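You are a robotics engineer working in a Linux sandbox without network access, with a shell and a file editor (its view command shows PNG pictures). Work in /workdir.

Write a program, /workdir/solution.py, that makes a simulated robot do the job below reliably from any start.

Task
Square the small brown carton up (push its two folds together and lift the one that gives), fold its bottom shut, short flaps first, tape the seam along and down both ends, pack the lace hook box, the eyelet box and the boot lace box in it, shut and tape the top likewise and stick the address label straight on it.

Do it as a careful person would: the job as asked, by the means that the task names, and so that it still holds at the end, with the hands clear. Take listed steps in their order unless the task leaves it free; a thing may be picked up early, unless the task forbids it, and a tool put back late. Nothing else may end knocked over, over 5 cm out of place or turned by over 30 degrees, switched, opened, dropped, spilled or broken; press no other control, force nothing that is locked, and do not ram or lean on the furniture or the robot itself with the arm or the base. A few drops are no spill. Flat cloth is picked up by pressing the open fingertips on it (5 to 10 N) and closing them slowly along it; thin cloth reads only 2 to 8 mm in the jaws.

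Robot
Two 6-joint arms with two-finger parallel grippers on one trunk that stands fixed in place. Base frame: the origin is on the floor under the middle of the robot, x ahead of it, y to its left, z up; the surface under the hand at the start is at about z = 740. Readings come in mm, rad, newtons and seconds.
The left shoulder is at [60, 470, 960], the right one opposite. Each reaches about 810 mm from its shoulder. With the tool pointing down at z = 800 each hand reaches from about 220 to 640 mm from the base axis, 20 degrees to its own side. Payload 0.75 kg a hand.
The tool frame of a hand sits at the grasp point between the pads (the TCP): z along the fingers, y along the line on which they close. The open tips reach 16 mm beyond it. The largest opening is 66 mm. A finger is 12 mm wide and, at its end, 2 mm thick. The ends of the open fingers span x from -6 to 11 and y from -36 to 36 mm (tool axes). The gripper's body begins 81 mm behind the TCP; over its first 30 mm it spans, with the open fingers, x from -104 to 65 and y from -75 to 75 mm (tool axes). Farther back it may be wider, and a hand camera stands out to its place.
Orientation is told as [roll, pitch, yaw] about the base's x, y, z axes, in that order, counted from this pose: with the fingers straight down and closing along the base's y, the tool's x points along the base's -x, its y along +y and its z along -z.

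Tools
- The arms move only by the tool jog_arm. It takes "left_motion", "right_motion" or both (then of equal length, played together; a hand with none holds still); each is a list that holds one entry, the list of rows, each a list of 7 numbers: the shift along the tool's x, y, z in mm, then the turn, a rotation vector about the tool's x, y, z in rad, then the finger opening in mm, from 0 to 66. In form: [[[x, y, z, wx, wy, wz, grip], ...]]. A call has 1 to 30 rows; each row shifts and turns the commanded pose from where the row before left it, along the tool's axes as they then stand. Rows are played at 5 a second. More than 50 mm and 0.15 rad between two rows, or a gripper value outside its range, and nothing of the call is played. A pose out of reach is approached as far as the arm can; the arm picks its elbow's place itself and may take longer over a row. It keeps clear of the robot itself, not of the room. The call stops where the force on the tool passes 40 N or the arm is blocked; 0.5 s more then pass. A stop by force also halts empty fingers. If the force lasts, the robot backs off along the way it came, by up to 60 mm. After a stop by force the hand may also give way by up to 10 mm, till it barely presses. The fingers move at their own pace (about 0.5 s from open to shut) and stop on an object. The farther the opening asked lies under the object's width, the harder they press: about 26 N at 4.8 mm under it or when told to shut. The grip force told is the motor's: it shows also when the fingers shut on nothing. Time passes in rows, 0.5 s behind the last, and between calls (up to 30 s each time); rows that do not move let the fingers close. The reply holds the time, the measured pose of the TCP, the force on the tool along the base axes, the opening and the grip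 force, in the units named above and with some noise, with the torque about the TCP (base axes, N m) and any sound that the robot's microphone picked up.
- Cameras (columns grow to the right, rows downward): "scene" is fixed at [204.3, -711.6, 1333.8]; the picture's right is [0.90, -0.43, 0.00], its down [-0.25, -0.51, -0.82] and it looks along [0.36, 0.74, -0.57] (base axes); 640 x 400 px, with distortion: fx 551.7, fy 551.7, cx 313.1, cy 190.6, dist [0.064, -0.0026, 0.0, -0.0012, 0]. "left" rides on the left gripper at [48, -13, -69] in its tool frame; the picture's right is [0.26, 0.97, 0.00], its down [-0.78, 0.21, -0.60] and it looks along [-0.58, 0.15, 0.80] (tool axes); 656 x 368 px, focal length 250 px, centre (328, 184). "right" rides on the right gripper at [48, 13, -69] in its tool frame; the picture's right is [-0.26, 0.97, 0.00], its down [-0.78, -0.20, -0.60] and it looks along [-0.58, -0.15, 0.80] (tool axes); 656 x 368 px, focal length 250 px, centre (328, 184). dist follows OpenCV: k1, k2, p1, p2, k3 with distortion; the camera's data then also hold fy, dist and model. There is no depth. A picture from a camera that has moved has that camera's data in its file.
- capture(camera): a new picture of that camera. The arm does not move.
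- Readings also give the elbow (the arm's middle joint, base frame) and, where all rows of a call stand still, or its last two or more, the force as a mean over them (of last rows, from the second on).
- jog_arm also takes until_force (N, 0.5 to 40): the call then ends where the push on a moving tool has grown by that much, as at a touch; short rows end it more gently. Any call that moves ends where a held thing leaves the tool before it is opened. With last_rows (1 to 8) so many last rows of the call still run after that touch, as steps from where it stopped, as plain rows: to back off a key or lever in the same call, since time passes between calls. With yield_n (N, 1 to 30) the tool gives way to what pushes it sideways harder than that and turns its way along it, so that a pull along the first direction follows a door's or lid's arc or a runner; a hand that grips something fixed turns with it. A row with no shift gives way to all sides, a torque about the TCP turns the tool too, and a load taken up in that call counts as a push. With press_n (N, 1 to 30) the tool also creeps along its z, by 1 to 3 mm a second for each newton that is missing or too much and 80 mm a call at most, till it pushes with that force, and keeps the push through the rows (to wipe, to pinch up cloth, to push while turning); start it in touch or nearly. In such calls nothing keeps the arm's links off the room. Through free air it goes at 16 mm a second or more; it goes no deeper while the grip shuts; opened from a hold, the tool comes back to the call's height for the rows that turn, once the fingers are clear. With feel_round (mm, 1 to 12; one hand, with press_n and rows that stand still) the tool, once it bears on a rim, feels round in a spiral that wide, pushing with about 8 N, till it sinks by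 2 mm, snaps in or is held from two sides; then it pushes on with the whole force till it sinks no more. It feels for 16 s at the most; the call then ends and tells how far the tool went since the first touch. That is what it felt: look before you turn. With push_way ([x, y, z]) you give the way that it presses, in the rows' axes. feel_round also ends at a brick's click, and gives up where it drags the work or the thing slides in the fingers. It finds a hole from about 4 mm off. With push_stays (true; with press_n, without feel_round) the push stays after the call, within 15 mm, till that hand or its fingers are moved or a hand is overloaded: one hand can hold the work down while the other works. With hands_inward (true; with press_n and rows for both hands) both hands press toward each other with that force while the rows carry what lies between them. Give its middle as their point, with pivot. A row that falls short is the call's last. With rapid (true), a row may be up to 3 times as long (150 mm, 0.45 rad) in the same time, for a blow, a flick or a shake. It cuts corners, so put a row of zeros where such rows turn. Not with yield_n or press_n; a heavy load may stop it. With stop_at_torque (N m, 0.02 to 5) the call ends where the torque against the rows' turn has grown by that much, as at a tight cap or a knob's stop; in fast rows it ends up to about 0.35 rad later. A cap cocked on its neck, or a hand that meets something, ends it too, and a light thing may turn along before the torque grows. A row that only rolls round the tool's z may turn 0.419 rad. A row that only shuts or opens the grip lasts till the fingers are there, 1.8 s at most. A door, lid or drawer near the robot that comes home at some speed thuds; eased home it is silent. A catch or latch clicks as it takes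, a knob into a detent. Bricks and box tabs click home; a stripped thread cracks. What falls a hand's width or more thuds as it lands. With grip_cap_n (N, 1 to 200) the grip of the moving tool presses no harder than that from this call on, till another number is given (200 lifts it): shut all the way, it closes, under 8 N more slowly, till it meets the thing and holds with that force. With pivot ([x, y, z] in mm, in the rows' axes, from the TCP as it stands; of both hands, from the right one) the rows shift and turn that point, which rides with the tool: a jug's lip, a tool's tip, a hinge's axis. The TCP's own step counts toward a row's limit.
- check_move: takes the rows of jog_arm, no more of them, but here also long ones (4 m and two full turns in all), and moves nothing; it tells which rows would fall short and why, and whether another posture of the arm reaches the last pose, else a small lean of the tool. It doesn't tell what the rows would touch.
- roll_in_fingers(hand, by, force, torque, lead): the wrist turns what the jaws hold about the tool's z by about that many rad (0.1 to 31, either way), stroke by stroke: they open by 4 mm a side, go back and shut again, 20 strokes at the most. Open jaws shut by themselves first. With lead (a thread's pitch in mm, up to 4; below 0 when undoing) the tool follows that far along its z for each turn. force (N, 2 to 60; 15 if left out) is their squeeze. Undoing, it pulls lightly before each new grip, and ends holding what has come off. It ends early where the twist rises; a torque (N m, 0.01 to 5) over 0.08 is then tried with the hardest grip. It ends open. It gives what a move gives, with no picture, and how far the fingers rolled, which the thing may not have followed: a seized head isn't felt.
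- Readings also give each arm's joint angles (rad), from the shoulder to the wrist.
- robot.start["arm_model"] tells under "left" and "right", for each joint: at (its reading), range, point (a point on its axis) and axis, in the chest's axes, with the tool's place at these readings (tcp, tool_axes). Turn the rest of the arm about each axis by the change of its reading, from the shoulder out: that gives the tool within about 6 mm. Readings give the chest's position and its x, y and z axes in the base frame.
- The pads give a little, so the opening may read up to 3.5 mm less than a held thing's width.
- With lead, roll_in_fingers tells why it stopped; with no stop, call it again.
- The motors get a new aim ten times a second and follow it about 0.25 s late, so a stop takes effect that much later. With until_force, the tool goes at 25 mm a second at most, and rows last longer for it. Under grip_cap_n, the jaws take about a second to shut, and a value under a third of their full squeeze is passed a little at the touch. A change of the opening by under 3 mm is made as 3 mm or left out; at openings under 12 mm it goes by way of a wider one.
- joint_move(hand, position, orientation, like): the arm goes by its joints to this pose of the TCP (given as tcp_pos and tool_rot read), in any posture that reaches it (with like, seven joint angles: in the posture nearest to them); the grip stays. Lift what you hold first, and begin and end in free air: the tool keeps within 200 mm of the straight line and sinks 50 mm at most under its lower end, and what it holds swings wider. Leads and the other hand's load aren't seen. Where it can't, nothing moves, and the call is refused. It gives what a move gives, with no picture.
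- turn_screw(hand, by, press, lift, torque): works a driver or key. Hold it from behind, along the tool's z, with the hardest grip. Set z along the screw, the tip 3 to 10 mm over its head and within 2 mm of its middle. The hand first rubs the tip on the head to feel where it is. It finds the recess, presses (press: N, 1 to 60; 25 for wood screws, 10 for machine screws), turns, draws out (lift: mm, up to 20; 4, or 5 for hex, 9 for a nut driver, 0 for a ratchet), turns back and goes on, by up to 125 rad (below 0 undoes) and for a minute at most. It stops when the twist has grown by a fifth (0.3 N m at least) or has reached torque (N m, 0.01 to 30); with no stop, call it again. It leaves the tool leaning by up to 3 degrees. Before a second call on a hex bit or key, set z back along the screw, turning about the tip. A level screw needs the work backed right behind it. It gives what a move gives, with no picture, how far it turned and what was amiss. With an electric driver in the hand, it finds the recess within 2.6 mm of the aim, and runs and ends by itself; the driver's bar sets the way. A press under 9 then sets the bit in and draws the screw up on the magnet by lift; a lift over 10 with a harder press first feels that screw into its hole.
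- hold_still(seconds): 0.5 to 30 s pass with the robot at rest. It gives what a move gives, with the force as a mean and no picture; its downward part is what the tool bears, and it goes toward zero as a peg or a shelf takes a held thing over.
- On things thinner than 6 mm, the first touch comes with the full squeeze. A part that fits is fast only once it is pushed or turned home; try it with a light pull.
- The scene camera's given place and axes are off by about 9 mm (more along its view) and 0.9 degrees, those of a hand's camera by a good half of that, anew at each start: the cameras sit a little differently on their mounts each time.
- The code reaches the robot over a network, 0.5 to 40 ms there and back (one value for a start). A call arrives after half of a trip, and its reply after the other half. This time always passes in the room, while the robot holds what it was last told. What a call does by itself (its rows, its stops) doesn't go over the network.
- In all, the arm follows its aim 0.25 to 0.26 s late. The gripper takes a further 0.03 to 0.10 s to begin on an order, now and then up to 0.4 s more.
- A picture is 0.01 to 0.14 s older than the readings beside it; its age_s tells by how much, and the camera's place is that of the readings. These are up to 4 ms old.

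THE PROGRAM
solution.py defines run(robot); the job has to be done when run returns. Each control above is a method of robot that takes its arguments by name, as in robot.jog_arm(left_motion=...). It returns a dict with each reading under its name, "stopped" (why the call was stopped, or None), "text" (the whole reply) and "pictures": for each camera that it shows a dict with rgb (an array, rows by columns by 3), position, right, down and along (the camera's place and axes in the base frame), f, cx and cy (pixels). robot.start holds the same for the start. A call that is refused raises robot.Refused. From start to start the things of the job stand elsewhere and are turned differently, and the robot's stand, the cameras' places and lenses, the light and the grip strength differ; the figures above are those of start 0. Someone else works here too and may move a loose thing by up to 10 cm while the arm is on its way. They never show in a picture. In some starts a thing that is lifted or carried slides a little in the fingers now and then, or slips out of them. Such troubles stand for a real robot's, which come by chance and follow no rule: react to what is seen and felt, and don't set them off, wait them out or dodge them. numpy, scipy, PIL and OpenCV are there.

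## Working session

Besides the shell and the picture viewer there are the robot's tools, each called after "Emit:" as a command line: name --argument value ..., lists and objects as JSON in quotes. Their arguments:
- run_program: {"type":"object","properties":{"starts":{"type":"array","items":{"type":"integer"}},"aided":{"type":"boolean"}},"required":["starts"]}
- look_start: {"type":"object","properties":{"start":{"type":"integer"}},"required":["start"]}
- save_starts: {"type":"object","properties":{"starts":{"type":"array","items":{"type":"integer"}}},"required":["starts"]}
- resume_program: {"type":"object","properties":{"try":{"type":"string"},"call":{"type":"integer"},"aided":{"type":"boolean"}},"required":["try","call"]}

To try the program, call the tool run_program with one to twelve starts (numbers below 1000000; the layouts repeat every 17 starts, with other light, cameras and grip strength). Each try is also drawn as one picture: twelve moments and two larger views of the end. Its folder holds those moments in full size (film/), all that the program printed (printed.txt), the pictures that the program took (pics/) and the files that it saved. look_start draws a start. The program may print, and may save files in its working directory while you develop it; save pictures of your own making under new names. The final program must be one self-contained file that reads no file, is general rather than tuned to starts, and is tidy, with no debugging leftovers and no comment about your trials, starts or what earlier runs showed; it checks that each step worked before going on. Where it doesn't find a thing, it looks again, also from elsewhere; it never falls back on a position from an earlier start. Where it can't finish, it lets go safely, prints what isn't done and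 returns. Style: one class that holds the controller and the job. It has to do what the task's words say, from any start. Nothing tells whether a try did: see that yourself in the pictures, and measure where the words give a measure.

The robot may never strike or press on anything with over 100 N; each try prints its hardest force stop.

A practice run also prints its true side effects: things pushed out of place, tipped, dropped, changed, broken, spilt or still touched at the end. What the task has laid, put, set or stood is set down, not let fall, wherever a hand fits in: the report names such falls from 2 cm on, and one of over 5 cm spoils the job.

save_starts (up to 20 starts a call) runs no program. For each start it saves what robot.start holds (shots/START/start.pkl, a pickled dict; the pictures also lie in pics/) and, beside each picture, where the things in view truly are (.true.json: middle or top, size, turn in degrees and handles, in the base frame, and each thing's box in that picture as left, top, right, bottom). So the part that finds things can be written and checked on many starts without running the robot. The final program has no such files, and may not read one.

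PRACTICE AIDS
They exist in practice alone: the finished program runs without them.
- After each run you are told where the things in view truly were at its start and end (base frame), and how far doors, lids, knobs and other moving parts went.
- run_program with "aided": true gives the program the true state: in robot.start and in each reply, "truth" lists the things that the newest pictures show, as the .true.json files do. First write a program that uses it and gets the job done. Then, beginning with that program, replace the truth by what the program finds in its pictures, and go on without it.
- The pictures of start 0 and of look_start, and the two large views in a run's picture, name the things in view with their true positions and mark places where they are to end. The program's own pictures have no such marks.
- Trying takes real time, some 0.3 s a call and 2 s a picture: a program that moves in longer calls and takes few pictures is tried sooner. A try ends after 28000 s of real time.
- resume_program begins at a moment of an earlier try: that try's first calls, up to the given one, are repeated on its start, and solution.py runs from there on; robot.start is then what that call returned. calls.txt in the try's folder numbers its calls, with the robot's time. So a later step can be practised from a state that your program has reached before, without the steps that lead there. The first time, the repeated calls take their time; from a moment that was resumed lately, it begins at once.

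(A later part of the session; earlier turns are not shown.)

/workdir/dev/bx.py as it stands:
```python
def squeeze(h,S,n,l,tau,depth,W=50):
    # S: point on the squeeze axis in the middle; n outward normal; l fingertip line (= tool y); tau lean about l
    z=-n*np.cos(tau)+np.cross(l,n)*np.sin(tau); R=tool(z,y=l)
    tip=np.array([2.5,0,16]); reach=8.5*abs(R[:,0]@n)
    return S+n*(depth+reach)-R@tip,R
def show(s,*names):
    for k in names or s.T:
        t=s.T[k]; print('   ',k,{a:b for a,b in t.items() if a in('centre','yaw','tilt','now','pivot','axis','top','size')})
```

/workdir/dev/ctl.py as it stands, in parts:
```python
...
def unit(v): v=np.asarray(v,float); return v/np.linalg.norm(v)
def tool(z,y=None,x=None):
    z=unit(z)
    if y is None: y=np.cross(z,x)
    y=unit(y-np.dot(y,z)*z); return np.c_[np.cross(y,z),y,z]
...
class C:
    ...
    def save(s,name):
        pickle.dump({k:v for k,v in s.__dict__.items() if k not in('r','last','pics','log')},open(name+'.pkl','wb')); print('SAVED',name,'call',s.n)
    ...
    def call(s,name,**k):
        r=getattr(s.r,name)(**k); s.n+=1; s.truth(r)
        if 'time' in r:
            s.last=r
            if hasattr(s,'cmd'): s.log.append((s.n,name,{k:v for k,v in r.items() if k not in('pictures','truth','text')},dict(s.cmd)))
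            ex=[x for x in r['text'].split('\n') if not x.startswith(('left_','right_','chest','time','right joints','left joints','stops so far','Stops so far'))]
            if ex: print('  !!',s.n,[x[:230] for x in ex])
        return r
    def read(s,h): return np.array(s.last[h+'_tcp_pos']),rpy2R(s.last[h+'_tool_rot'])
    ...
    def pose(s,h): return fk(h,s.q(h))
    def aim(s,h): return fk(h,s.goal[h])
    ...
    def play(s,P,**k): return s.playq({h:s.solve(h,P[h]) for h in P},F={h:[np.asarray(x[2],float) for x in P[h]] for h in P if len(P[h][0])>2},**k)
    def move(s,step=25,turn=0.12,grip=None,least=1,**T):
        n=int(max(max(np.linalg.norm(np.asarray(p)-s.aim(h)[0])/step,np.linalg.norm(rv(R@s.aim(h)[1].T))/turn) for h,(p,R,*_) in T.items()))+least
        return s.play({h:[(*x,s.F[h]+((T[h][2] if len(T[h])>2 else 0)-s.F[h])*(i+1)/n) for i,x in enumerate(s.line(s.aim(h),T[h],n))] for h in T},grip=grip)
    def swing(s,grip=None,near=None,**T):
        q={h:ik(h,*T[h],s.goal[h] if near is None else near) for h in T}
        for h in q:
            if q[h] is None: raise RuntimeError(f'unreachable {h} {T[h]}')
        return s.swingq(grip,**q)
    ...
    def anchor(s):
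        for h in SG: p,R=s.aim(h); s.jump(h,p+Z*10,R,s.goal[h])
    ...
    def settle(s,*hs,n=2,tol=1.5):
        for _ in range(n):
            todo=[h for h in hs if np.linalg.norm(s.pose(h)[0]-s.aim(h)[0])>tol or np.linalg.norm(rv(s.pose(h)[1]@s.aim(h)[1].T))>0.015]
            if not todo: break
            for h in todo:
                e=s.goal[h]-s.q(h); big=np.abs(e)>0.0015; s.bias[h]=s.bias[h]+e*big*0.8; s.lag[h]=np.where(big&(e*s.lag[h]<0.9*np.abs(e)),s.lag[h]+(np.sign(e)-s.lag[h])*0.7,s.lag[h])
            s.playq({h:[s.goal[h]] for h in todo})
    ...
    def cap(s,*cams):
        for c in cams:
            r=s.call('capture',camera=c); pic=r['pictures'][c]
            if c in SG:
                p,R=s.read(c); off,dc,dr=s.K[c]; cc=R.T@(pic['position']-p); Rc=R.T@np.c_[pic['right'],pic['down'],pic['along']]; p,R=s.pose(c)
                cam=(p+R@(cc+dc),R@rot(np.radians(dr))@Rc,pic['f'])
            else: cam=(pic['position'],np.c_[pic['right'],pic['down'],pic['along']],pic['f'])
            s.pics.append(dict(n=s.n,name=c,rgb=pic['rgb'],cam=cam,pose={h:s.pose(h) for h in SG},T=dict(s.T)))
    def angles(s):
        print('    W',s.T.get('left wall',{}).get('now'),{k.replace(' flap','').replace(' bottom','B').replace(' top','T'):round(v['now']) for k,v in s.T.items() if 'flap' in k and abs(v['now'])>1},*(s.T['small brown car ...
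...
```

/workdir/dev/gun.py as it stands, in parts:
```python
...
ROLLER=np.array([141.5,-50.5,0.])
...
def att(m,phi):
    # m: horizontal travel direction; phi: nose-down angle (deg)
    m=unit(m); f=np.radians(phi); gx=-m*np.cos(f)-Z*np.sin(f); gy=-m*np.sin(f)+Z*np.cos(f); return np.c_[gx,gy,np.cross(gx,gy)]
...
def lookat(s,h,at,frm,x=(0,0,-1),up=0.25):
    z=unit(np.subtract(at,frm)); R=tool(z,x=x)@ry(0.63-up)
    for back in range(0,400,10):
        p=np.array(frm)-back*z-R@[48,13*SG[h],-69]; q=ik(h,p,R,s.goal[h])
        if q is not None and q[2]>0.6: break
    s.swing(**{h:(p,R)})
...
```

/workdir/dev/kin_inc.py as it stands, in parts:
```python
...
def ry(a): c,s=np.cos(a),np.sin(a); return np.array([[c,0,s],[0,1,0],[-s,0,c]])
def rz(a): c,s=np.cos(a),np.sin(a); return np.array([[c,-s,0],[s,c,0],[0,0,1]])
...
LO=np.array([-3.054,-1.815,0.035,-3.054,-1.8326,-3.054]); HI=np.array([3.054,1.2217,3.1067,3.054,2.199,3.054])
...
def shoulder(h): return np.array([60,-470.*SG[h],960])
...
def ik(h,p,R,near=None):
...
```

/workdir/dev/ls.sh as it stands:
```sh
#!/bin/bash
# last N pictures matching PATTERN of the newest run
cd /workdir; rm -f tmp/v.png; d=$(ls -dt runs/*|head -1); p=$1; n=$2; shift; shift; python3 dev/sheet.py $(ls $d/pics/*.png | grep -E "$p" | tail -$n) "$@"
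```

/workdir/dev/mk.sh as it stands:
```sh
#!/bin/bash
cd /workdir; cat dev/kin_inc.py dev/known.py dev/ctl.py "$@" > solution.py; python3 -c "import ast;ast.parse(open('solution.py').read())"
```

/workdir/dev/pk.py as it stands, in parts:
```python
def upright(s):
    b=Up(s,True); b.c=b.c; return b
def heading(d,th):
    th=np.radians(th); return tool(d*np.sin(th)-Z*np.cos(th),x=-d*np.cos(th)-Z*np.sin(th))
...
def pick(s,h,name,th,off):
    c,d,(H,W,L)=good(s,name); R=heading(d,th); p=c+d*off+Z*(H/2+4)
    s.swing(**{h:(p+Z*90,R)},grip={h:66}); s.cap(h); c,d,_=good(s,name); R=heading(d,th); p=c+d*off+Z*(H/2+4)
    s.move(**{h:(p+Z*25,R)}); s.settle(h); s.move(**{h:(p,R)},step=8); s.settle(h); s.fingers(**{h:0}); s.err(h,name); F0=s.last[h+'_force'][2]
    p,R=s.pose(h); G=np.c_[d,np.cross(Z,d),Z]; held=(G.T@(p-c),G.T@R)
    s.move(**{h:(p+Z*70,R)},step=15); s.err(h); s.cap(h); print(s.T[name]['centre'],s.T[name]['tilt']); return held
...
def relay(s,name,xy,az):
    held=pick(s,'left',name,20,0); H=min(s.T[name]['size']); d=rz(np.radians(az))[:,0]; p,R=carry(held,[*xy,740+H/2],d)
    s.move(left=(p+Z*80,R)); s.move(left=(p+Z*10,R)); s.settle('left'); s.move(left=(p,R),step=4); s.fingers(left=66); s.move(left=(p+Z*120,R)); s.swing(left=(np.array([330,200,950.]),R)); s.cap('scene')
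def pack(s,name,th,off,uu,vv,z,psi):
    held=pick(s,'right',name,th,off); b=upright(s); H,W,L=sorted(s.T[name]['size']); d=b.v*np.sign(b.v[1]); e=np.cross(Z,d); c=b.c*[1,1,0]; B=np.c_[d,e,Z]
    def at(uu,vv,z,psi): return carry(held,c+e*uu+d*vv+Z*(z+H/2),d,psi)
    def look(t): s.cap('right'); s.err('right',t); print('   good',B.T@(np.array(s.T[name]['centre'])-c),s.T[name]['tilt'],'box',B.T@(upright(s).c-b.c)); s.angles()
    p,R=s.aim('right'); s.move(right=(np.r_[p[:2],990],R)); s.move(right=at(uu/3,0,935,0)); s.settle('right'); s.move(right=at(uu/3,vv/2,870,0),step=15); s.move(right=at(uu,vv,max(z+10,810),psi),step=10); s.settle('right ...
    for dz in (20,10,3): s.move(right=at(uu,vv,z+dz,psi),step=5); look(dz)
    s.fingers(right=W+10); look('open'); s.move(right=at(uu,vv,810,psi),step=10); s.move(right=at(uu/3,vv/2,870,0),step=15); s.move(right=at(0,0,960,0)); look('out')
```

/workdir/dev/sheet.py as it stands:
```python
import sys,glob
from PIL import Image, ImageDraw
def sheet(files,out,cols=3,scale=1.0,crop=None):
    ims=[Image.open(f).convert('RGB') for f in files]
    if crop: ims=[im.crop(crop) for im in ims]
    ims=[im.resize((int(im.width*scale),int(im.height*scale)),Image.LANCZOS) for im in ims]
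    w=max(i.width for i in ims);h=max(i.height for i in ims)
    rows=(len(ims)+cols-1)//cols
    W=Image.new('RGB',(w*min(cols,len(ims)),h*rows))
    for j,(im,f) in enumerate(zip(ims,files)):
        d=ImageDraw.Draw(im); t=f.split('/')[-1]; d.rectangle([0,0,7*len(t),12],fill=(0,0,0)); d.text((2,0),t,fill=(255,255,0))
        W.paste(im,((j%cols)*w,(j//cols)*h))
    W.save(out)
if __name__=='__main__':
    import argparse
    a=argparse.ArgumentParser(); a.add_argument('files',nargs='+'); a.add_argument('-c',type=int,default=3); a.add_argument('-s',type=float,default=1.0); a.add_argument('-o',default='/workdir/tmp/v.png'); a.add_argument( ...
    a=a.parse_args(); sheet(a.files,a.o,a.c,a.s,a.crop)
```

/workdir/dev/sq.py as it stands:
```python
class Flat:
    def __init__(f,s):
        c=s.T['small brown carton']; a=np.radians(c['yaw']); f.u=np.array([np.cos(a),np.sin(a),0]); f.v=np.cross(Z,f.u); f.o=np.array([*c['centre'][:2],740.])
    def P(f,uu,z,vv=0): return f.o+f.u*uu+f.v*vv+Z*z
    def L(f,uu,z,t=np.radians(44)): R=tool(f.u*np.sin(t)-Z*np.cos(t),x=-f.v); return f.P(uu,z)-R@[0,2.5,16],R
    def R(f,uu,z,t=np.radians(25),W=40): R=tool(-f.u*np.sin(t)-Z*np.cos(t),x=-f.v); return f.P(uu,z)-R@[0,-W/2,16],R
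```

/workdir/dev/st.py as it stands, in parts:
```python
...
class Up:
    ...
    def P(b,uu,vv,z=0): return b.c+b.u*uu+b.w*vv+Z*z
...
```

```bash
cd /workdir; python3 - <<'EOF'
s=open('dev/pk.py').read()
s=s.replace("s.swing(**{h:(p+Z*90,R)},grip={h:66}); s.cap(h)","s.swing(**{h:(np.r_[p[:2],980 if h=='right' else 900],R)},grip={h:66}); s.move(**{h:(p+Z*90,R)}); s.cap(h)")
open('dev/pk.py','w').write(s)
EOF
cat > dev/e28.py <<'EOF'
def job(robot,box):
    s=C(robot,state='/workdir/runs/053_start5/a.pkl'); box.append(s)
    pack(s,'lace hook box',24,20,31,17,747,10); s.save('b')
EOF
dev/mk.sh dev/sq.py dev/bx.py dev/st.py dev/gun.py dev/fl.py dev/pk.py dev/e28.py
```

```text
(no output)
```

Emit:
resume_program --try "053_start5" --call 298 --aided true

```text
start 5: the program ran to its end; ended at 516 s after 32 calls; force stops 0; side effects: none; picture: runs/054_start5/film.png
truly, at the start (base frame, mm): small brown carton middle [405.0, -157.0, 742.0], turned -93.0 degrees; lace hook box middle [316.0, 203.0, 766.0], turned -86.0 degrees; small brown carton inside top [361.0, -155.0, 813.0], turned -93.0 degrees; eyelet box middle [321.0, 117.0, 765.0], turned -86.0 degrees; boot lace box middle [327.0, 33.0, 764.0], turned -86.0 degrees; address label middle [461.0, 171.0, 815.0], turned -101.0 degrees; small brown carton back wall middle [398.0, -297.0, 751.0], turned to 178.0 degrees (shut 90.0, open 0.0); small brown carton left wall middle [407.0, -127.0, 748.0], turned to 2.0 degrees (shut 90.0, open 0.0); small brown carton left bottom flap middle [325.0, -122.0, 748.0], turned to 0.0 degrees (shut 90.0, open 0.0); small brown carton front bottom flap middle [319.0, -152.0, 742.0], turned to 0.0 degrees (shut 90.0, open 0.0); small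 brown carton back bottom flap middle [312.0, -292.0, 751.0], turned to 0.0 degrees (shut 90.0, open 0.0); small brown carton right wall middle [396.0, -327.0, 744.0], turned to 2.0 degrees (shut 90.0, open 0.0); small brown carton right bottom flap middle [314.0, -322.0, 744.0], turned to -0.0 degrees (shut 90.0, open 0.0); small brown carton left top flap middle [489.0, -131.0, 748.0], turned to 0.0 degrees (shut 90.0, open 0.0); small brown carton front top flap middle [492.0, -162.0, 742.0], turned to 0.0 degrees (shut 90.0, open 0.0); small brown carton back top flap middle [484.0, -301.0, 751.0], turned to 0.0 degrees (shut 90.0, open 0.0)
truly, at the end (base frame, mm): small brown carton middle [311.0, -132.0, 792.0], turned 35.0 degrees; lace hook box middle [321.0, -190.0, 764.0], turned 34.0 degrees; eyelet box middle [321.0, 117.0, 765.0], turned -86.0 degrees; boot lace box middle [326.0, 34.0, 764.0], turned -86.0 degrees; address label middle [461.0, 171.0, 815.0], turned -101.0 degrees; small brown carton front top flap middle [311.0, -132.0, 879.0], turned to -0.4 degrees (shut 90.0, open 0.0); small brown carton back top flap middle [397.0, -247.0, 879.0], turned to 0.3 degrees (shut 90.0, open 0.0); small brown carton right top flap middle [437.0, -131.0, 875.0], turned to 0.1 degrees (shut 90.0, open 0.0); small brown carton left top flap middle [271.0, -249.0, 875.0], turned to -0.0 degrees (shut 90.0, open 0.0); goods board middle [321.0, 119.0, 744.0], turned -86.0 degrees; small brown carton back wall middle [397.0, -248.0, 792.0], turned to 91.4 degrees (shut 90.0, open 0.0); small brown carton right wall middle [437.0, -131.0, 792.0], turned to 88.6 degrees (shut 90.0, open 0.0); small brown carton left wall middle [271.0, -249.0, 792.0], turned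 to 88.6 degrees (shut 90.0, open 0.0); label feeder middle [486.0, 167.0, 777.0], turned -101.0 degrees; small brown carton front bottom flap middle [332.0, -161.0, 742.0], turned to 90.3 degrees (shut 90.0, open 0.0); small brown carton right bottom flap middle [409.0, -152.0, 746.0], turned to 89.9 degrees (shut 90.0, open 0.0)
truly, parts that move: small brown carton back wall turns from 90 (shut) to 0 (open) degrees: 178 at the start, 91.4 to 178 on the way, 91.4 at the end; small brown carton left wall turns from 90 (shut) to 0 (open) degrees: 2 at the start, 2 to 88.6 on the way, 88.6 at the end; small brown carton left bottom flap turns from 90 (shut) to 0 (open) degrees: 0 at the start, 0 to 89.9 on the way, 89.9 at the end; small brown carton front bottom flap turns from 90 (shut) to 0 (open) degrees: 0 at the start, 0 to 90.3 on the way, 90.3 at the end; small brown carton back bottom flap turns from 90 (shut) to 0 (open) degrees: 0 at the start, 0 to 90.1 on the way, 90.1 at the end; small brown carton right wall turns from 90 (shut) to 0 (open) degrees: 2 at the start, 2 to 88.6 on the way, 88.6 at the end; small brown carton right bottom flap turns from 90 (shut) to 0 (open) degrees: -0 at the start, -0 to 89.9 on the way, 89.9 at the end; small brown carton left top flap turns from 90 (shut) to 0 (open) degrees: 0 at the start, 0 to 0 on the way, -0 at the end
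lace hook box n308 t492.7 r at [307.1 -56.  776.9] e [-0.9 -1.  -1.6] [-0.2  0.1  0. ] dq [ 1  2  3  1 -1  0] F [ 2.7  5.1 -0.8] w 49.6
 n309 t494.2 r at [304.9 -57.3 843.3] e [-2.2 -1.3 -3.5] [ 0.   0.7 -0.3] dq [-1  2  6 11 -5  1] F [  0.2  -0.6 -11.5] w 49.5
[285.0, -57.0, 824.0] 1
high n318 t505.9 r at [ 311.7 -175.3  845.7] e [ 0.6  0.2 -1.2] [-0.1  0.2 -0.3] dq [-1  5 -2  2  0  3] F [-1.6  0.6 -6.3] w 49.5
   good [ 18.   29.6 827. ] 10 box [0. 0. 0.]
    W 88.6 {'leftB': 90, 'frontB': 90, 'backB': 90, 'rightB': 90} [311.0, -132.0, 792.0] 35.0 90
20 n320 t508.2 r at [ 314.4 -175.3  805.1] e [3.3 0.2 1.2] [ 0.1 -0.3 -0.8] dq [-4 -2 -4  0 -4  9] F [2.3 1.8 2. ] w 49.5
   good [ 16.3  27.1 786. ] 10 box [0. 0. 0.]
    W 88.6 {'leftB': 90, 'frontB': 90, 'backB': 90, 'rightB': 90} [311.0, -132.0, 792.0] 35.0 90
10 n322 t509.3 r at [ 314.6 -174.8  795.2] e [3.5 0.7 1.3] [ 0.1 -0.3 -0.9] dq [-4 -2 -4  2 -4 10] F [ 3.  -0.2  2.4] w 49.5
   good [ 16.3  27.1 776. ] 10 box [0. 0. 0.]
    W 88.6 {'leftB': 90, 'frontB': 90, 'backB': 90, 'rightB': 90} [311.0, -132.0, 792.0] 35.0 90
3 n324 t510.3 r at [ 313.  -173.5  790.1] e [2.  1.9 3.2] [ 0.8 -0.1 -0.4] dq [-4 -5 -3 13  2 -7] F [-2.6 -2.   7.5] w 49.5
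   good [ 18.5  26.8 771. ] 10 box [0. 0. 0.]
    W 88.6 {'leftB': 90, 'frontB': 90, 'backB': 90, 'rightB': 90} [311.0, -132.0, 792.0] 35.0 90
open n326 t511.6 r at [ 313.5 -173.4  789.9] e [2.4 2.1 3. ] [ 0.8 -0.3 -0.3] dq [-3 -5 -3 11 -1 -8] F [-2.5 -2.8  7.8] w 59.5
   good [ 18.5  26.8 764. ] 7 box [0. 0. 0.]
    W 88.6 {'leftB': 90, 'frontB': 90, 'backB': 90, 'rightB': 90} [311.0, -132.0, 792.0] 35.0 90
out n330 t516.4 r at [ 345.4 -173.8  999.6] e [ 2.  -0.2  2.2] [ 0.7 -0.3 -0.1] dq [-6 -3 -1  7 -4 -8] F [-0.6  0.4 -6.4] w 59.5
   good [ 18.5  26.8 764. ] 7 box [0. 0. 0.]
    W 88.6 {'leftB': 90, 'frontB': 90, 'backB': 90, 'rightB': 90} [311.0, -132.0, 792.0] 35.0 90
SAVED b call 330
```

```bash
cd /workdir
cat > dev/e29.py <<'EOF'
def job(robot,box):
    s=C(robot,state='/workdir/runs/054_start5/b.pkl'); box.append(s)
    s.swing(right=(np.array([330,-330,1020.]),heading(np.array([1,0,0.]),20)))
    relay(s,'eyelet box',(290,-50),0)
    pack(s,'eyelet box',24,18,-34,19,749,-10)
    pack(s,'boot lace box',10,20,0,0,782,0); s.cap('right'); s.save('a')
    b=upright(s)
    def look(t):
        s.cap('scene'); print(t,s.last['time'],np.array(s.last['right_force']),s.pose('right')[0]-s.aim('right')[0]); s.angles()
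    R=tool(-Z,x=b.v)
    if ik('right',b.P(0,0),R) is None or abs(ik('right',b.P(0,0),R)[5])>1.6: R=tool(-Z,x=-b.v)
    R=R@ry(-0.12); print(R[:,0],R[:,2]); side=-unit(R[:,0]*[1,1,0])*20
    for sg in (1,-1):
        def at(a,r=50,gap=0):
            a=np.radians(a); n=-sg*b.u; return b.P(100*sg,0,-2)+side+(n*np.sin(a)+Z*np.cos(a))*r+(-n*np.cos(a)+Z*np.sin(a))*(3.5+gap)-R@[3,0,17],R
        def arc(a0,a1): s.play({'right':[at(a,np.interp(a,[0,45,90],[58,55,45]),np.interp(a,[0,45],[6,0])) for a in np.linspace(a0,a1,int(abs(a1-a0)/4)+2)]})
        s.swing(right=(at(0,58,25)[0]+Z*70,R),grip=dict(right=0)); s.move(right=at(0,58,25)); s.settle('right')
        for a0,a1 in ((0,25),(25,50),(50,100),(100,125)): arc(a0,a1); look(a1)
        s.call('hold_still',seconds=5); arc(125,70); s.move(right=(at(70)[0]+Z*90,R)); look('rel')
    s.save('b')
EOF
sed -i "s/    for dz in (20,10,3): s.move(right=at(uu,vv,z+dz,psi),step=5); look(dz)/    for dz in (12,4): s.move(right=at(uu,vv,z+dz,psi),step=5); look(dz)/; s/; s.angles()$//" dev/pk.py
dev/mk.sh dev/sq.py dev/bx.py dev/st.py dev/gun.py dev/fl.py dev/pk.py dev/e29.py
```

```text
(no output)
```

Emit:
resume_program --try "054_start5" --call 330 --aided true

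```text
start 5: the program ran to its end; ended at 589 s after 60 calls; force stops 0; side effects: lace box is still touched; picture: runs/055_start5/film.png
truly, at the start (base frame, mm): small brown carton middle [405.0, -157.0, 742.0], turned -93.0 degrees; lace hook box middle [316.0, 203.0, 766.0], turned -86.0 degrees; small brown carton inside top [361.0, -155.0, 813.0], turned -93.0 degrees; eyelet box middle [321.0, 117.0, 765.0], turned -86.0 degrees; boot lace box middle [327.0, 33.0, 764.0], turned -86.0 degrees; address label middle [461.0, 171.0, 815.0], turned -101.0 degrees; small brown carton back wall middle [398.0, -297.0, 751.0], turned to 178.0 degrees (shut 90.0, open 0.0); small brown carton left wall middle [407.0, -127.0, 748.0], turned to 2.0 degrees (shut 90.0, open 0.0); small brown carton left bottom flap middle [325.0, -122.0, 748.0], turned to 0.0 degrees (shut 90.0, open 0.0); small brown carton front bottom flap middle [319.0, -152.0, 742.0], turned to 0.0 degrees (shut 90.0, open 0.0); small brown carton back bottom flap middle [312.0, -292.0, 751.0], turned to 0.0 degrees (shut 90.0, open 0.0); small brown carton right wall middle [396.0, -327.0, 744.0], turned to 2.0 degrees (shut 90.0, open 0.0); small brown carton right bottom flap middle [314.0, -322.0, 744.0], turned to -0.0 degrees (shut 90.0, open 0.0); small brown carton left top flap middle [489.0, -131.0, 748.0], turned to 0.0 degrees (shut 90.0, open 0.0); small brown carton front top flap middle [492.0, -162.0, 742.0], turned to 0.0 degrees (shut 90.0, open 0.0); small brown carton back top flap middle [484.0, -301.0, 751.0], turned to 0.0 degrees (shut 90.0, open 0.0)
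truly, at the end (base frame, mm): small brown carton middle [310.0, -134.0, 792.0], turned 36.0 degrees; lace hook box middle [314.0, -196.0, 765.0], turned 35.0 degrees; eyelet box middle [372.0, -153.0, 763.0], turned 35.0 degrees; boot lace box middle [324.0, 34.0, 833.0], turned -86.0 degrees; address label middle [461.0, 171.0, 815.0], turned -101.0 degrees; goods board middle [321.0, 119.0, 744.0], turned -86.0 degrees; small brown carton front top flap middle [310.0, -134.0, 879.0], turned to -0.4 degrees (shut 90.0, open 0.0); small brown carton right top flap middle [436.0, -132.0, 875.0], turned to 0.1 degrees (shut 90.0, open 0.0); small brown carton right wall middle [436.0, -132.0, 792.0], turned to 88.6 degrees (shut 90.0, open 0.0); label feeder middle [486.0, 167.0, 777.0], turned -101.0 degrees; small brown carton front bottom flap middle [331.0, -163.0, 742.0], turned to 90.2 degrees (shut 90.0, open 0.0); small brown carton back top flap middle [396.0, -249.0, 879.0], turned to 0.3 degrees (shut 90.0, open 0.0); small brown carton back wall middle [396.0, -249.0, 792.0], turned to 91.4 degrees (shut 90.0, open 0.0); small brown carton left top flap middle [270.0, -251.0, 875.0], turned to -0.0 degrees (shut 90.0, open 0.0); small brown carton left wall middle [270.0, -251.0, 792.0], turned to 88.6 degrees (shut 90.0, open 0.0); rag tray middle [673.0, 165.0, 757.0], turned -90.0 degrees
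truly, parts that move: small brown carton back wall turns from 90 (shut) to 0 (open) degrees: 178 at the start, 91.4 to 178 on the way, 91.4 at the end; small brown carton left wall turns from 90 (shut) to 0 (open) degrees: 2 at the start, 2 to 88.6 on the way, 88.6 at the end; small brown carton left bottom flap turns from 90 (shut) to 0 (open) degrees: 0 at the start, 0 to 89.9 on the way, 89.9 at the end; small brown carton front bottom flap turns from 90 (shut) to 0 (open) degrees: 0 at the start, 0 to 90.3 on the way, 90.2 at the end; small brown carton back bottom flap turns from 90 (shut) to 0 (open) degrees: 0 at the start, 0 to 90.1 on the way, 90.1 at the end; small brown carton right wall turns from 90 (shut) to 0 (open) degrees: 2 at the start, 2 to 88.6 on the way, 88.6 at the end; small brown carton right bottom flap turns from 90 (shut) to 0 (open) degrees: -0 at the start, -0 to 89.9 on the way, 89.9 at the end; small brown carton left top flap turns from 90 (shut) to 0 (open) degrees: 0 at the start, 0 to 0 on the way, -0 at the end
eyelet box n341 t529.4 l at [320.9 115.9 785.3] e [-0.1 -1.1  0.3] [ 0.   0.1 -0. ] dq [ 1  2 -5  4  4 -4] F [-1.8  6.3  1.1] w 49.4
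 n342 t531.1 l at [320.  116.7 853.4] e [-0.9  0.8 -1.9] [0.1 0.3 0.3] dq [0 3 1 4 1 2] F [-0.4  2.  -9.3] w 49.4
[321.0, 112.0, 834.0] 0
eyelet box n359 t552.3 r at [308.5 -51.5 775.3] e [ 0.5  0.5 -0.7] [ 0.2 -0.4  0. ] dq [  2   2   1 -12  -4  13] F [1.1 1.2 7.5] w 49.4
 n360 t553.8 r at [307.2 -50.7 842.3] e [-1.2  0.7 -3. ] [0.1 0.3 0.2] dq [ 1  4  2  3 -9 -2] F [-0.4 -1.1 -8.8] w 49.4
[288.0, -51.0, 824.0] 0
high n369 t565.6 r at [ 355.9 -141.4  844.5] e [-0.8  0.4 -0.5] [ 0.3 -0.  -0. ] dq [ 0 -1  6 10 -6 -8] F [-6.1 -4.7  1.4] w 49.4
   good [ 20.4 -33.2 826. ] 10 box [0. 0. 0.]
12 n371 t568.1 r at [ 356.6 -142.4  796.3] e [-0.2 -0.6  0.4] [ 0.3 -0.3 -0.1] dq [ -1  -4   8  10  -8 -11] F [2.3 1.9 3.6] w 49.4
   good [ 19.6 -32.6 778. ] 10 box [0. 0. 0.]
4 n373 t569.0 r at [ 357.3 -141.6  790.7] e [0.6 0.2 2.8] [ 0.5 -0.4 -0.4] dq [-1 -9  8 11 -8 -7] F [ 0.8 -0.1  6.3] w 49.4
   good [ 19.9 -34.  772. ] 11 box [0. 0. 0.]
open n375 t570.5 r at [ 358.5 -140.6  791.6] e [1.8 1.2 3.7] [ 0.7 -0.4 -0.7] dq [ -1 -10   5  15  -9  -5] F [-3.4 -2.2  7.4] w 60.0
   good [ 19.8 -37.6 763. ] 0 box [0. 0. 0.]
out n379 t575.1 r at [ 342.7 -174.6  997.1] e [0.2 0.3 1.8] [ 0.3 -0.5  0.2] dq [ 1 -5  0 -1 -3 -4] F [-0.2  1.1 -5.7] w 60.4
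   good [ 19.5 -36.2 763. ] 0 box [-1.   0.7  0. ]
boot lace box n388 t587.5 r at [346.6  35.1 782.4] e [ 0.6 -0.3 -0.6] [ 0.   0.  -0.1] dq [-1  1  0  0 -2  0] F [-2.7 -7.4  3.3] w 42.4
 n389 t589.0 r at [344.9  34.9 851.2] e [-1.7 -0.2 -1.1] [-0.1  0.1  0.1] dq [ 2 -1  5  1 -1  0] F [ 0.  -1.  -7.8] w 42.4
[324.0, 34.0, 833.0] 0
ERR unreachable right [346.6  35.1 990. ] [[-1.  -0.1  0.2]
 [-0.1  1.   0. ]
 [-0.2  0.  -1. ]]
```

```bash
cd /workdir; sed -i "s/p,R=s.aim('right'); s.move(right=(np.r_\[p\[:2\],990\],R));/p,R=s.aim('right'); s.move(right=(np.r_[p[0],min(p[1],-10),975],R));/" dev/pk.py
sed -i "s/pack(s,'boot lace box',10,20/pack(s,'boot lace box',14,22/" dev/e29.py
dev/mk.sh dev/sq.py dev/bx.py dev/st.py dev/gun.py dev/fl.py dev/pk.py dev/e29.py
```

```text
(no output)
```

Emit:
resume_program --try "054_start5" --call 330 --aided true

```text
start 5: the program ran to its end; ended at 654 s after 103 calls; force stops 0; side effects: none; picture: runs/056_start5/film.png
truly, at the start (base frame, mm): small brown carton middle [405.0, -157.0, 742.0], turned -93.0 degrees; lace hook box middle [316.0, 203.0, 766.0], turned -86.0 degrees; small brown carton inside top [361.0, -155.0, 813.0], turned -93.0 degrees; eyelet box middle [321.0, 117.0, 765.0], turned -86.0 degrees; boot lace box middle [327.0, 33.0, 764.0], turned -86.0 degrees; address label middle [461.0, 171.0, 815.0], turned -101.0 degrees; small brown carton back wall middle [398.0, -297.0, 751.0], turned to 178.0 degrees (shut 90.0, open 0.0); small brown carton left wall middle [407.0, -127.0, 748.0], turned to 2.0 degrees (shut 90.0, open 0.0); small brown carton left bottom flap middle [325.0, -122.0, 748.0], turned to 0.0 degrees (shut 90.0, open 0.0); small brown carton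 front bottom flap middle [319.0, -152.0, 742.0], turned to 0.0 degrees (shut 90.0, open 0.0); small brown carton back bottom flap middle [312.0, -292.0, 751.0], turned to 0.0 degrees (shut 90.0, open 0.0); small brown carton right wall middle [396.0, -327.0, 744.0], turned to 2.0 degrees (shut 90.0, open 0.0); small brown carton right bottom flap middle [314.0, -322.0, 744.0], turned to -0.0 degrees (shut 90.0, open 0.0); small brown carton left top flap middle [489.0, -131.0, 748.0], turned to 0.0 degrees (shut 90.0, open 0.0); small brown carton front top flap middle [492.0, -162.0, 742.0], turned to 0.0 degrees (shut 90.0, open 0.0); small brown carton back top flap middle [484.0, -301.0, 751.0], turned to 0.0 degrees (shut 90.0, open 0.0)
truly, at the end (base frame, mm): small brown carton middle [311.0, -134.0, 792.0], turned 35.0 degrees; lace hook box middle [316.0, -195.0, 765.0], turned 34.0 degrees; eyelet box middle [372.0, -153.0, 763.0], turned 34.0 degrees; boot lace box middle [356.0, -189.0, 795.0], turned 37.0 degrees; address label middle [461.0, 171.0, 815.0], turned -101.0 degrees; small brown carton front top flap middle [311.0, -134.0, 879.0], turned to -0.5 degrees (shut 90.0, open 0.0); small brown carton left top flap middle [297.0, -231.0, 853.0], turned to 67.8 degrees (shut 90.0, open 0.0); small brown carton back top flap middle [396.0, -249.0, 879.0], turned to 0.3 degrees (shut 90.0, open 0.0); small brown carton right top flap middle [409.0, -153.0, 847.0], turned to 76.9 degrees (shut 90.0, open 0.0); small brown carton left wall middle [271.0, -251.0, 792.0], turned to 88.6 degrees (shut 90.0, open 0.0); small brown carton back wall middle [396.0, -249.0, 792.0], turned to 91.4 degrees (shut 90.0, open 0.0); goods board middle [321.0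, 119.0, 744.0], turned -86.0 degrees; small brown carton front bottom flap middle [331.0, -163.0, 742.0], turned to 90.0 degrees (shut 90.0, open 0.0); small brown carton right wall middle [437.0, -133.0, 792.0], turned to 88.6 degrees (shut 90.0, open 0.0); label feeder middle [486.0, 167.0, 777.0], turned -101.0 degrees; small brown carton right bottom flap middle [408.0, -154.0, 745.0], turned to 89.7 degrees (shut 90.0, open 0.0)
truly, parts that move: small brown carton back wall turns from 90 (shut) to 0 (open) degrees: 178 at the start, 91.4 to 178 on the way, 91.4 at the end; small brown carton left wall turns from 90 (shut) to 0 (open) degrees: 2 at the start, 2 to 88.6 on the way, 88.6 at the end; small brown carton left bottom flap turns from 90 (shut) to 0 (open) degrees: 0 at the start, 0 to 89.9 on the way, 89.7 at the end; small brown carton front bottom flap turns from 90 (shut) to 0 (open) degrees: 0 at the start, 0 to 90.3 on the way, 90 at the end; small brown carton back bottom flap turns from 90 (shut) to 0 (open) degrees: 0 at the start, 0 to 0 on the way, 0 at the end; small brown carton right wall turns from 90 (shut) to 0 (open) degrees: 2 at the start, 2 to 88.6 on the way, 88.6 at the end; small brown carton right bottom flap turns from 90 (shut) to 0 (open) degrees: -0 at the start, -0 to 89.9 on the way, 89.7 at the end; small brown carton left top flap turns from 90 (shut) to 0 (open) degrees: 0 at the start, 0 to 116.4 on the way, 67.8 at the end
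 342.1 -173.4  842.4] e [ 0.5 -1.  -0.3] [ 0.3 -0.1  0. ] dq [-4 -2  5  5 -5 -9] F [2.3 1.2 3.4] w 42.5
   good [  0.4  -0.8 825. ] 0 box [0. 0. 0.]
12 n393 t596.5 r at [ 343.  -172.9  826. ] e [ 1.4 -0.5 -0.7] [ 0.1 -0.2 -0.1] dq [-3  1  1  2 -5 -4] F [2.3 2.1 4.1] w 42.5
   good [  0.6  -2.2 809. ] 0 box [0. 0. 0.]
4 n395 t597.4 r at [ 343.1 -173.1  817.3] e [ 1.6 -0.7 -1.3] [ 0.1 -0.1 -0.2] dq [-4  3  0  2 -5 -3] F [0.5 1.3 4.3] w 42.5
   good [  0.4  -0.8 800. ] 0 box [0. 0. 0.]
open n397 t599.4 r at [ 342.8 -173.5  817.3] e [ 1.2 -1.1 -1.4] [-0.   0.  -0.1] dq [-4  4  0  1 -3 -4] F [-2.6 -1.5 -0.9] w 54.5
   good [  0.3  -4.4 795. ] 3 box [0. 0. 0.]
out n401 t603.4 r at [ 343.4 -172.8  994.2] e [ 1.8 -0.4  1.5] [ 0.4 -0.2  0.1] dq [-5 -2 -2  4 -2 -9] F [-0.5  0.4 -6.3] w 54.5
   good [  0.  -3. 795.] 3 box [0. 0. 0.]
SAVED a call 402
[ 0.6 -0.8 -0.1] [-0.1  0.1 -1. ]
25 610.2 [14.3 12.8  1.6] [1.9 0.3 3. ]
    W 88.6 {'leftB': 90, 'frontB': 90, 'backB': 90, 'rightB': 90, 'rightT': 12} [303.0, -139.0, 792.0] 35.0 90
50 612.4 [12.8 10.4  3.3] [2.6 1.3 6.9]
    W 88.6 {'leftB': 90, 'frontB': 90, 'backB': 90, 'rightB': 90, 'rightT': 33} [303.0, -139.0, 792.0] 35.0 90
100 615.7 [-1.  -1.2  8.2] [-1.1  0.6  0. ]
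    W 88.6 {'leftB': 90, 'frontB': 90, 'backB': 90, 'rightB': 90, 'rightT': 98} [303.0, -139.0, 792.0] 35.0 90
125 617.9 [-10.8 -10.4   5.1] [-0.2  1.7  1. ]
    W 88.6 {'leftB': 90, 'frontB': 90, 'backB': 90, 'rightB': 90, 'rightT': 130} [303.0, -139.0, 792.0] 35.0 90
rel 628.4 [-0.8  0.2 -6.8] [ 0.4  1.4 -2.4]
    W 88.6 {'leftB': 90, 'frontB': 90, 'backB': 90, 'rightB': 90, 'rightT': 77} [304.0, -138.0, 792.0] 35.0 90
25 635.6 [-10.6  -7.7   2. ] [ 0.2 -1.1  1.6]
    W 88.6 {'leftB': 90, 'frontB': 90, 'backB': 90, 'rightB': 90, 'leftT': 23, 'rightT': 77} [311.0, -134.0, 792.0] 35.0 90
50 637.7 [-9.3 -7.2  3.5] [1.7 0.3 1.6]
    W 88.6 {'leftB': 90, 'frontB': 90, 'backB': 90, 'rightB': 90, 'leftT': 50, 'rightT': 77} [311.0, -134.0, 792.0] 35.0 90
100 641.1 [3.  3.6 7.3] [4.2 1.  2.9]
    W 88.6 {'leftB': 90, 'frontB': 90, 'backB': 90, 'rightB': 90, 'leftT': 92, 'rightT': 77} [311.0, -134.0, 792.0] 35.0 90
125 643.2 [3.8 3.9 6.2] [5.1 1.6 3.2]
    W 88.6 {'leftB': 90, 'frontB': 90, 'backB': 90, 'rightB': 90, 'leftT': 114, 'rightT': 77} [311.0, -134.0, 792.0] 35.0 90
rel 653.6 [-0.3  0.7 -6.2] [ 3.  -0.5  0.7]
    W 88.6 {'leftB': 90, 'frontB': 90, 'backB': 90, 'rightB': 90, 'leftT': 68, 'rightT': 77} [311.0, -134.0, 792.0] 35.0 90
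SAVED b call 433
```

```bash
cd /workdir
cat > dev/reach3.py <<'EOF'
for f in ('kin_inc','known','ctl','st','gun'): exec(open(f'/workdir/dev/{f}.py').read())
class B:
    def __init__(b,x,y,az,z): a=np.radians(az); b.u=-np.array([np.cos(a),np.sin(a),0]); b.v=np.cross(Z,b.u); b.c=np.array([x,y,z])
    def P(b,u,v,z=0): return b.c+b.u*u+b.v*v+Z*z
KEY=np.array([(-130,-48,78),(-115,0,76),(-110,18,74),(-95,12,68),(-62,12,62),(20,12,55),(92,12,46),(122,12,42),(122,-8,42),(115,-50,42),(115,-54,52),(140,-54,55)])
def marg(h,P):
    best=(-99,'')
    for near in ([0,0,0,0,1,0],[0,0,0,0,-1,0]):
        q=np.array(near,float); Q=[]; D=[]
        for p,R in P:
            q=ik(h,p,R,q)
            if q is None: break
            Q.append(q); w=p-R[:,2]*200; D.append((np.linalg.norm(w-shoulder(h)),np.hypot(max(w[0]-150,0),max(w[2]-833,0))))
        if q is None: continue
        Q=np.array(Q); D=np.array(D)
        if len(Q)>1 and np.abs(np.diff(Q,axis=0)).max()>.35: continue
        m={'lim':np.degrees(min((Q-LO)[:,[0,1,3,4,5]].min(),(HI-Q)[:,[0,1,3,4,5]].min()))*3,'far':597-D[:,0].max(),'near':D[:,0].min()-190,'base':D[:,1].min()-60}
        k=min(m,key=m.get)
        if m[k]>best[0]: best=(m[k],k)
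    return best
def tape(b,TT):
    t=np.radians(TT); GR=tool([np.sin(t),0,-np.cos(t)],y=[0,1,0])@ry(-0.09*0); P=[]
    for s in np.linspace(0,len(KEY)-1,45):
        a,z,f=[np.interp(s,range(len(KEY)),KEY[:,j]) for j in range(3)]; G=att(b.u,f); c=b.P(a,0,z)-G@ROLLER; P.append((c+G@GP,G@GR))
    return marg('right',P)
if __name__=='__main__':
  for TT in (60,45,30):
    for z in (914.5,847):
        print('TT',TT,'z',z)
        for x,y in ((340,-190),(370,-190),(400,-190),(370,-220),(400,-220),(370,-245)):
            print('  ',x,y,' '.join('%3d:%4.0f%-4s'%(az,*tape(B(x,y,az,z),TT)) for az in (10,20,30,40,50,60,70,80)))
EOF
python3 dev/reach3.py
```

```text
TT 60 z 914.5
   340 -190  10: -99      20: -99      30: -99      40:   8near  50:  21far   60:  11far   70:   2far   80:  -4far 
   370 -190  10: -99      20:   1lim   30:  -0near  40:  12far   50:   1far   60: -99      70: -99      80: -99    
   400 -190  10: -99      20:   7near  30:   3far   40: -99      50: -99      60: -99      70: -99      80: -99    
   370 -220  10: -99      20: -99      30:   1near  40:  24far   50:  13far   60:   4far   70:  -4far   80: -99    
   400 -220  10: -99      20:   0near  30:   8near  40:   2far   50: -99      60: -99      70: -99      80: -99    
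   370 -245  10: -99      20: -99      30: -99      40:  14lim   50:  22far   60:  14far   70:   7far   80:   2far 
TT 60 z 847
   340 -190  10: -99      20: -99      30: -99      40: -54near  50: -12near  60:  43near  70:  37far   80:  31far 
   370 -190  10: -99      20: -99      30: -67near  40: -40near  50:   8near  60:  22far   70:  15far   80:  10far 
   400 -190  10: -99      20: -99      30: -56near  40: -22near  50:   8far   60:  -1far   70:  -8far   80: -99    
   370 -220  10: -99      20: -99      30: -64near  40: -30near  50:  21near  60:  37far   70:  31far   80:  26far 
   400 -220  10: -99      20: -99      30: -54near  40: -13near  50:  22far   60:  14far   70:   8far   80:   4far 
   370 -245  10: -99      20: -99      30: -57near  40: -18near  50:  35near  60:  49far   70:  43far   80:  35lim 
TT 45 z 914.5
   340 -190  10: -99      20: -99      30: -18near  40:   9near  50:  17lim   60:   7far   70:  -6far   80: -99    
   370 -190  10: -99      20: -20near  30:  -9near  40:  15far   50:  -2far   60: -99      70: -99      80: -99    
   400 -190  10:  -5near  20: -14near  30:   5near  40: -99      50: -99      60: -99      70: -99      80: -99    
   370 -220  10: -99      20: -23near  30:  -3near  40:  19lim   50:  10far   60:  -3far   70: -99      80: -99    
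   400 -220  10: -99      20: -16near  30:  10near  40:   1far   50: -99      60: -99      70: -99      80: -99    
   370 -245  10: -99      20: -99      30: -99      40:   7lim   50:   7lim   60:   1lim   70: -99      80: -99    
TT 45 z 847
   340 -190  10: -99      20: -99      30: -82near  40: -42near  50:  13near  60:  34far   70:  22far   80:  13far 
   370 -190  10: -99      20: -85near  30: -67near  40: -21near  50:  25far   60:  10far   70:  -1far   80: -99    
   400 -190  10: -99      20: -75near  30: -48near  40:   3near  50:  -0far   60: -99      70: -99      80: -99    
   370 -220  10: -99      20: -89near  30: -60near  40:  -9near  50:  37far   60:  24far   70:  14far   80:   7far 
   400 -220  10: -99      20: -78near  30: -41near  40:  13near  50:  12far   60:  -1far   70: -99      80: -99    
   370 -245  10: -99      20: -99      30: -49near  40:   4near  50:  42lim   60:  35lim   70:  22lim   80:   5lim 
TT 30 z 914.5
   340 -190  10: -99      20: -48near  30: -26near  40:  11lim   50:   3lim   60: -99      70: -99      80: -99    
   370 -190  10: -99      20: -38near  30:  -9near  40:  17far   50:  -4far   60: -99      70: -99      80: -99    
   400 -190  10: -33near  20: -23near  30:  11near  40: -99      50: -99      60: -99      70: -99      80: -99    
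   370 -220  10: -99      20: -37near  30:  -1near  40:   8lim   50: -99      60: -99      70: -99      80: -99    
   400 -220  10: -41near  20: -22near  30:  18near  40:   1far   50: -99      60: -99      70: -99      80: -99    
   370 -245  10: -51near  20: -31near  30: -99      40: -99      50: -99      60: -99      70: -99      80: -99    
TT 30 z 847
   340 -190  10: -99      20: -99      30: -77near  40: -22near  50:  37lim   60:  25far   70:  10far   80: -99    
   370 -190  10: -99      20: -95near  30: -53near  40:   4near  50:  17far   60:  -0far   70: -99      80: -99    
   400 -190  10: -87near  20: -73near  30: -27near  40:  12far   50:  -9far   60: -99      70: -99      80: -99    
   370 -220  10: -99      20: -93near  30: -43near  40:  15near  50:  29far   60:  13far   70:  -0far   80: -99    
   400 -220  10: -99      20: -72near  30: -19near  40:  22far   50:   3far   60: -99      70: -99      80: -99    
   370 -245  10: -99      20: -85near  30: -32near  40:  27near  50:  25lim   60:  13lim   70: -99      80: -99    
```

```bash
cd /workdir
cat > dev/lb.py <<'EOF'
def label(s):
    t=s.T['address label']; a=np.radians(t['yaw']+90); d=np.array([np.cos(a),np.sin(a),0]); return np.array(t['centre'],float),d*np.sign(d[0])
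def labelpose(c,d,diag,tilt,back=0,roll=1,inset=17,side=22):
    e=np.cross(Z,d); g=rz(np.radians(diag))@d; t=np.radians(tilt); R=tool(g*np.cos(t)-Z*np.sin(t),y=roll*Z)
    return c+d*(-57+inset)-e*side-R@[3,0,17]-R[:,2]*back,R
EOF
cat > dev/e30.py <<'EOF'
def job(robot,box):
    s=C(robot,state='/workdir/runs/046_start5/a.pkl'); box.append(s); s.anchor()
    p,R=s.aim('left'); print(p); s.move(left=(np.r_[p[:2],max(p[2],1000)],R)); c,d=label(s); print(s.T['address label'],s.T.get('label feeder'))
    lookat(s,'left',c-d*30,c+[-130,-20,110]); s.cap('left')
    lookat(s,'left',c-d*40,c+[-100,120,60]); s.cap('left')
    for roll in (1,-1):
        p,R=labelpose(c,d,40,20,0,roll); q=ik('left',p,R,s.goal['left']); print(None if q is None else np.degrees(q),p-R[:,2]*200)
EOF
dev/mk.sh dev/sq.py dev/bx.py dev/st.py dev/gun.py dev/lb.py dev/e30.py
```

```text
(no output)
```

Emit:
resume_program --try "046_start5" --call 247 --aided true

```text
start 5: the program ran to its end; ended at 422 s after 7 calls; force stops 0; side effects: none; picture: runs/057_start5/film.png
truly, at the start (base frame, mm): small brown carton middle [405.0, -157.0, 742.0], turned -93.0 degrees; lace hook box middle [316.0, 203.0, 766.0], turned -86.0 degrees; small brown carton inside top [361.0, -155.0, 813.0], turned -93.0 degrees; eyelet box middle [321.0, 117.0, 765.0], turned -86.0 degrees; boot lace box middle [327.0, 33.0, 764.0], turned -86.0 degrees; address label middle [461.0, 171.0, 815.0], turned -101.0 degrees; small brown carton back wall middle [398.0, -297.0, 751.0], turned to 178.0 degrees (shut 90.0, open 0.0); small brown carton left wall middle [407.0, -127.0, 748.0], turned to 2.0 degrees (shut 90.0, open 0.0); small brown carton left bottom flap middle [325.0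, -122.0, 748.0], turned to 0.0 degrees (shut 90.0, open 0.0); small brown carton front bottom flap middle [319.0, -152.0, 742.0], turned to 0.0 degrees (shut 90.0, open 0.0); small brown carton back bottom flap middle [312.0, -292.0, 751.0], turned to 0.0 degrees (shut 90.0, open 0.0); small brown carton right wall middle [396.0, -327.0, 744.0], turned to 2.0 degrees (shut 90.0, open 0.0); small brown carton right bottom flap middle [314.0, -322.0, 744.0], turned to -0.0 degrees (shut 90.0, open 0.0); small brown carton left top flap middle [489.0, -131.0, 748.0], turned to 0.0 degrees (shut 90.0, open 0.0); small brown carton front top flap middle [492.0, -162.0, 742.0], turned to 0.0 degrees (shut 90.0, open 0.0); small brown carton back top flap middle [484.0, -301.0, 751.0], turned to 0.0 degrees (shut 90.0, open 0.0)
truly, at the end (base frame, mm): small brown carton middle [313.0, -127.0, 861.0], turned -143.0 degrees; lace hook box middle [316.0, 203.0, 766.0], turned -86.0 degrees; small brown carton inside top [357.0, -184.0, 906.0], turned -143.0 degrees; eyelet box middle [321.0, 117.0, 765.0], turned -86.0 degrees; boot lace box middle [326.0, 34.0, 764.0], turned -86.0 degrees; address label middle [461.0, 171.0, 815.0], turned -101.0 degrees; label feeder middle [486.0, 167.0, 777.0], turned -101.0 degrees; goods board middle [321.0, 119.0, 744.0], turned -86.0 degrees; polishing cloth middle [671.0, 188.0, 761.0], its own corners [[624.0, 144.0, 745.0], [671.0, 98.0, 745.0], [729.0, 233.0, 745.0], [609.0, 202.0, 752.0]], 22% lying open; small brown carton back wall middle [398.0, -243.0, 861.0], turned to 91.4 degrees (shut 90.0, open 0.0); small brown carton back bottom flap middle [376.0, -215.0, 912.0], turned to 90.3 degrees (shut 90.0, open 0.0);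 red tape gun middle [479.0, -553.0, 769.0], turned -14.0 degrees; rag tray middle [673.0, 165.0, 757.0], turned -90.0 degrees; small brown carton right bottom flap middle [303.0, -226.0, 908.0], turned to 90.0 degrees (shut 90.0, open 0.0); small brown carton right wall middle [275.0, -247.0, 861.0], turned to 88.6 degrees (shut 90.0, open 0.0); small brown carton back top flap middle [398.0, -243.0, 775.0], turned to 0.3 degrees (shut 90.0, open 0.0)
truly, parts that move: small brown carton back wall turns from 90 (shut) to 0 (open) degrees: 178 at the start, 91.4 to 178 on the way, 91.4 at the end; small brown carton left wall turns from 90 (shut) to 0 (open) degrees: 2 at the start, 2 to 88.6 on the way, 88.6 at the end; small brown carton left bottom flap turns from 90 (shut) to 0 (open) degrees: 0 at the start, 0 to 0 on the way, 0 at the end; small brown carton front bottom flap turns from 90 (shut) to 0 (open) degrees: 0 at the start, 0 to 90.3 on the way, 90.3 at the end; small brown carton back bottom flap turns from 90 (shut) to 0 (open) degrees: 0 at the start, 0 to 90.3 on the way, 90.3 at the end; small brown carton right wall turns from 90 (shut) to 0 (open) degrees: 2 at the start, 2 to 88.6 on the way, 88.6 at the end; small brown carton right bottom flap turns from 90 (shut) to 0 (open) degrees: -0 at the start, -0 to 90 on the way, 90 at the end; small brown carton left top flap turns from 90 (shut) to 0 (open) degrees: 0 at the start, 0 to 0 on the way, 0 at the end
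[309.9 -76.3 997.3]
{'name': 'address label', 'centre': [461.0, 171.0, 815.0], 'size': [76.0, 114.0, 0.0], 'yaw': -101.0, 'tilt': 0, 'foot_top_z': [814.0, 816.0]} {'name': 'label feeder', 'centre': [486.0, 167.0, 777.0], 'size': [120.0, 118.0, 75.0], 'yaw': -101.0, 'tilt': 0, 'foot_top_z': [740.0, 815.0]}
[ 66.4  47.1  93.2 -72.9  78.1  49.5] [240.6  55.6 889.2]
[ 66.5  46.4  94.9 106.9 -77.8  50.5] [237.7  60.8 889.2]
```

```bash
cd /workdir; dev/ls.sh left 2 -c 2 -s 1.2
```

```text
(no output)
```

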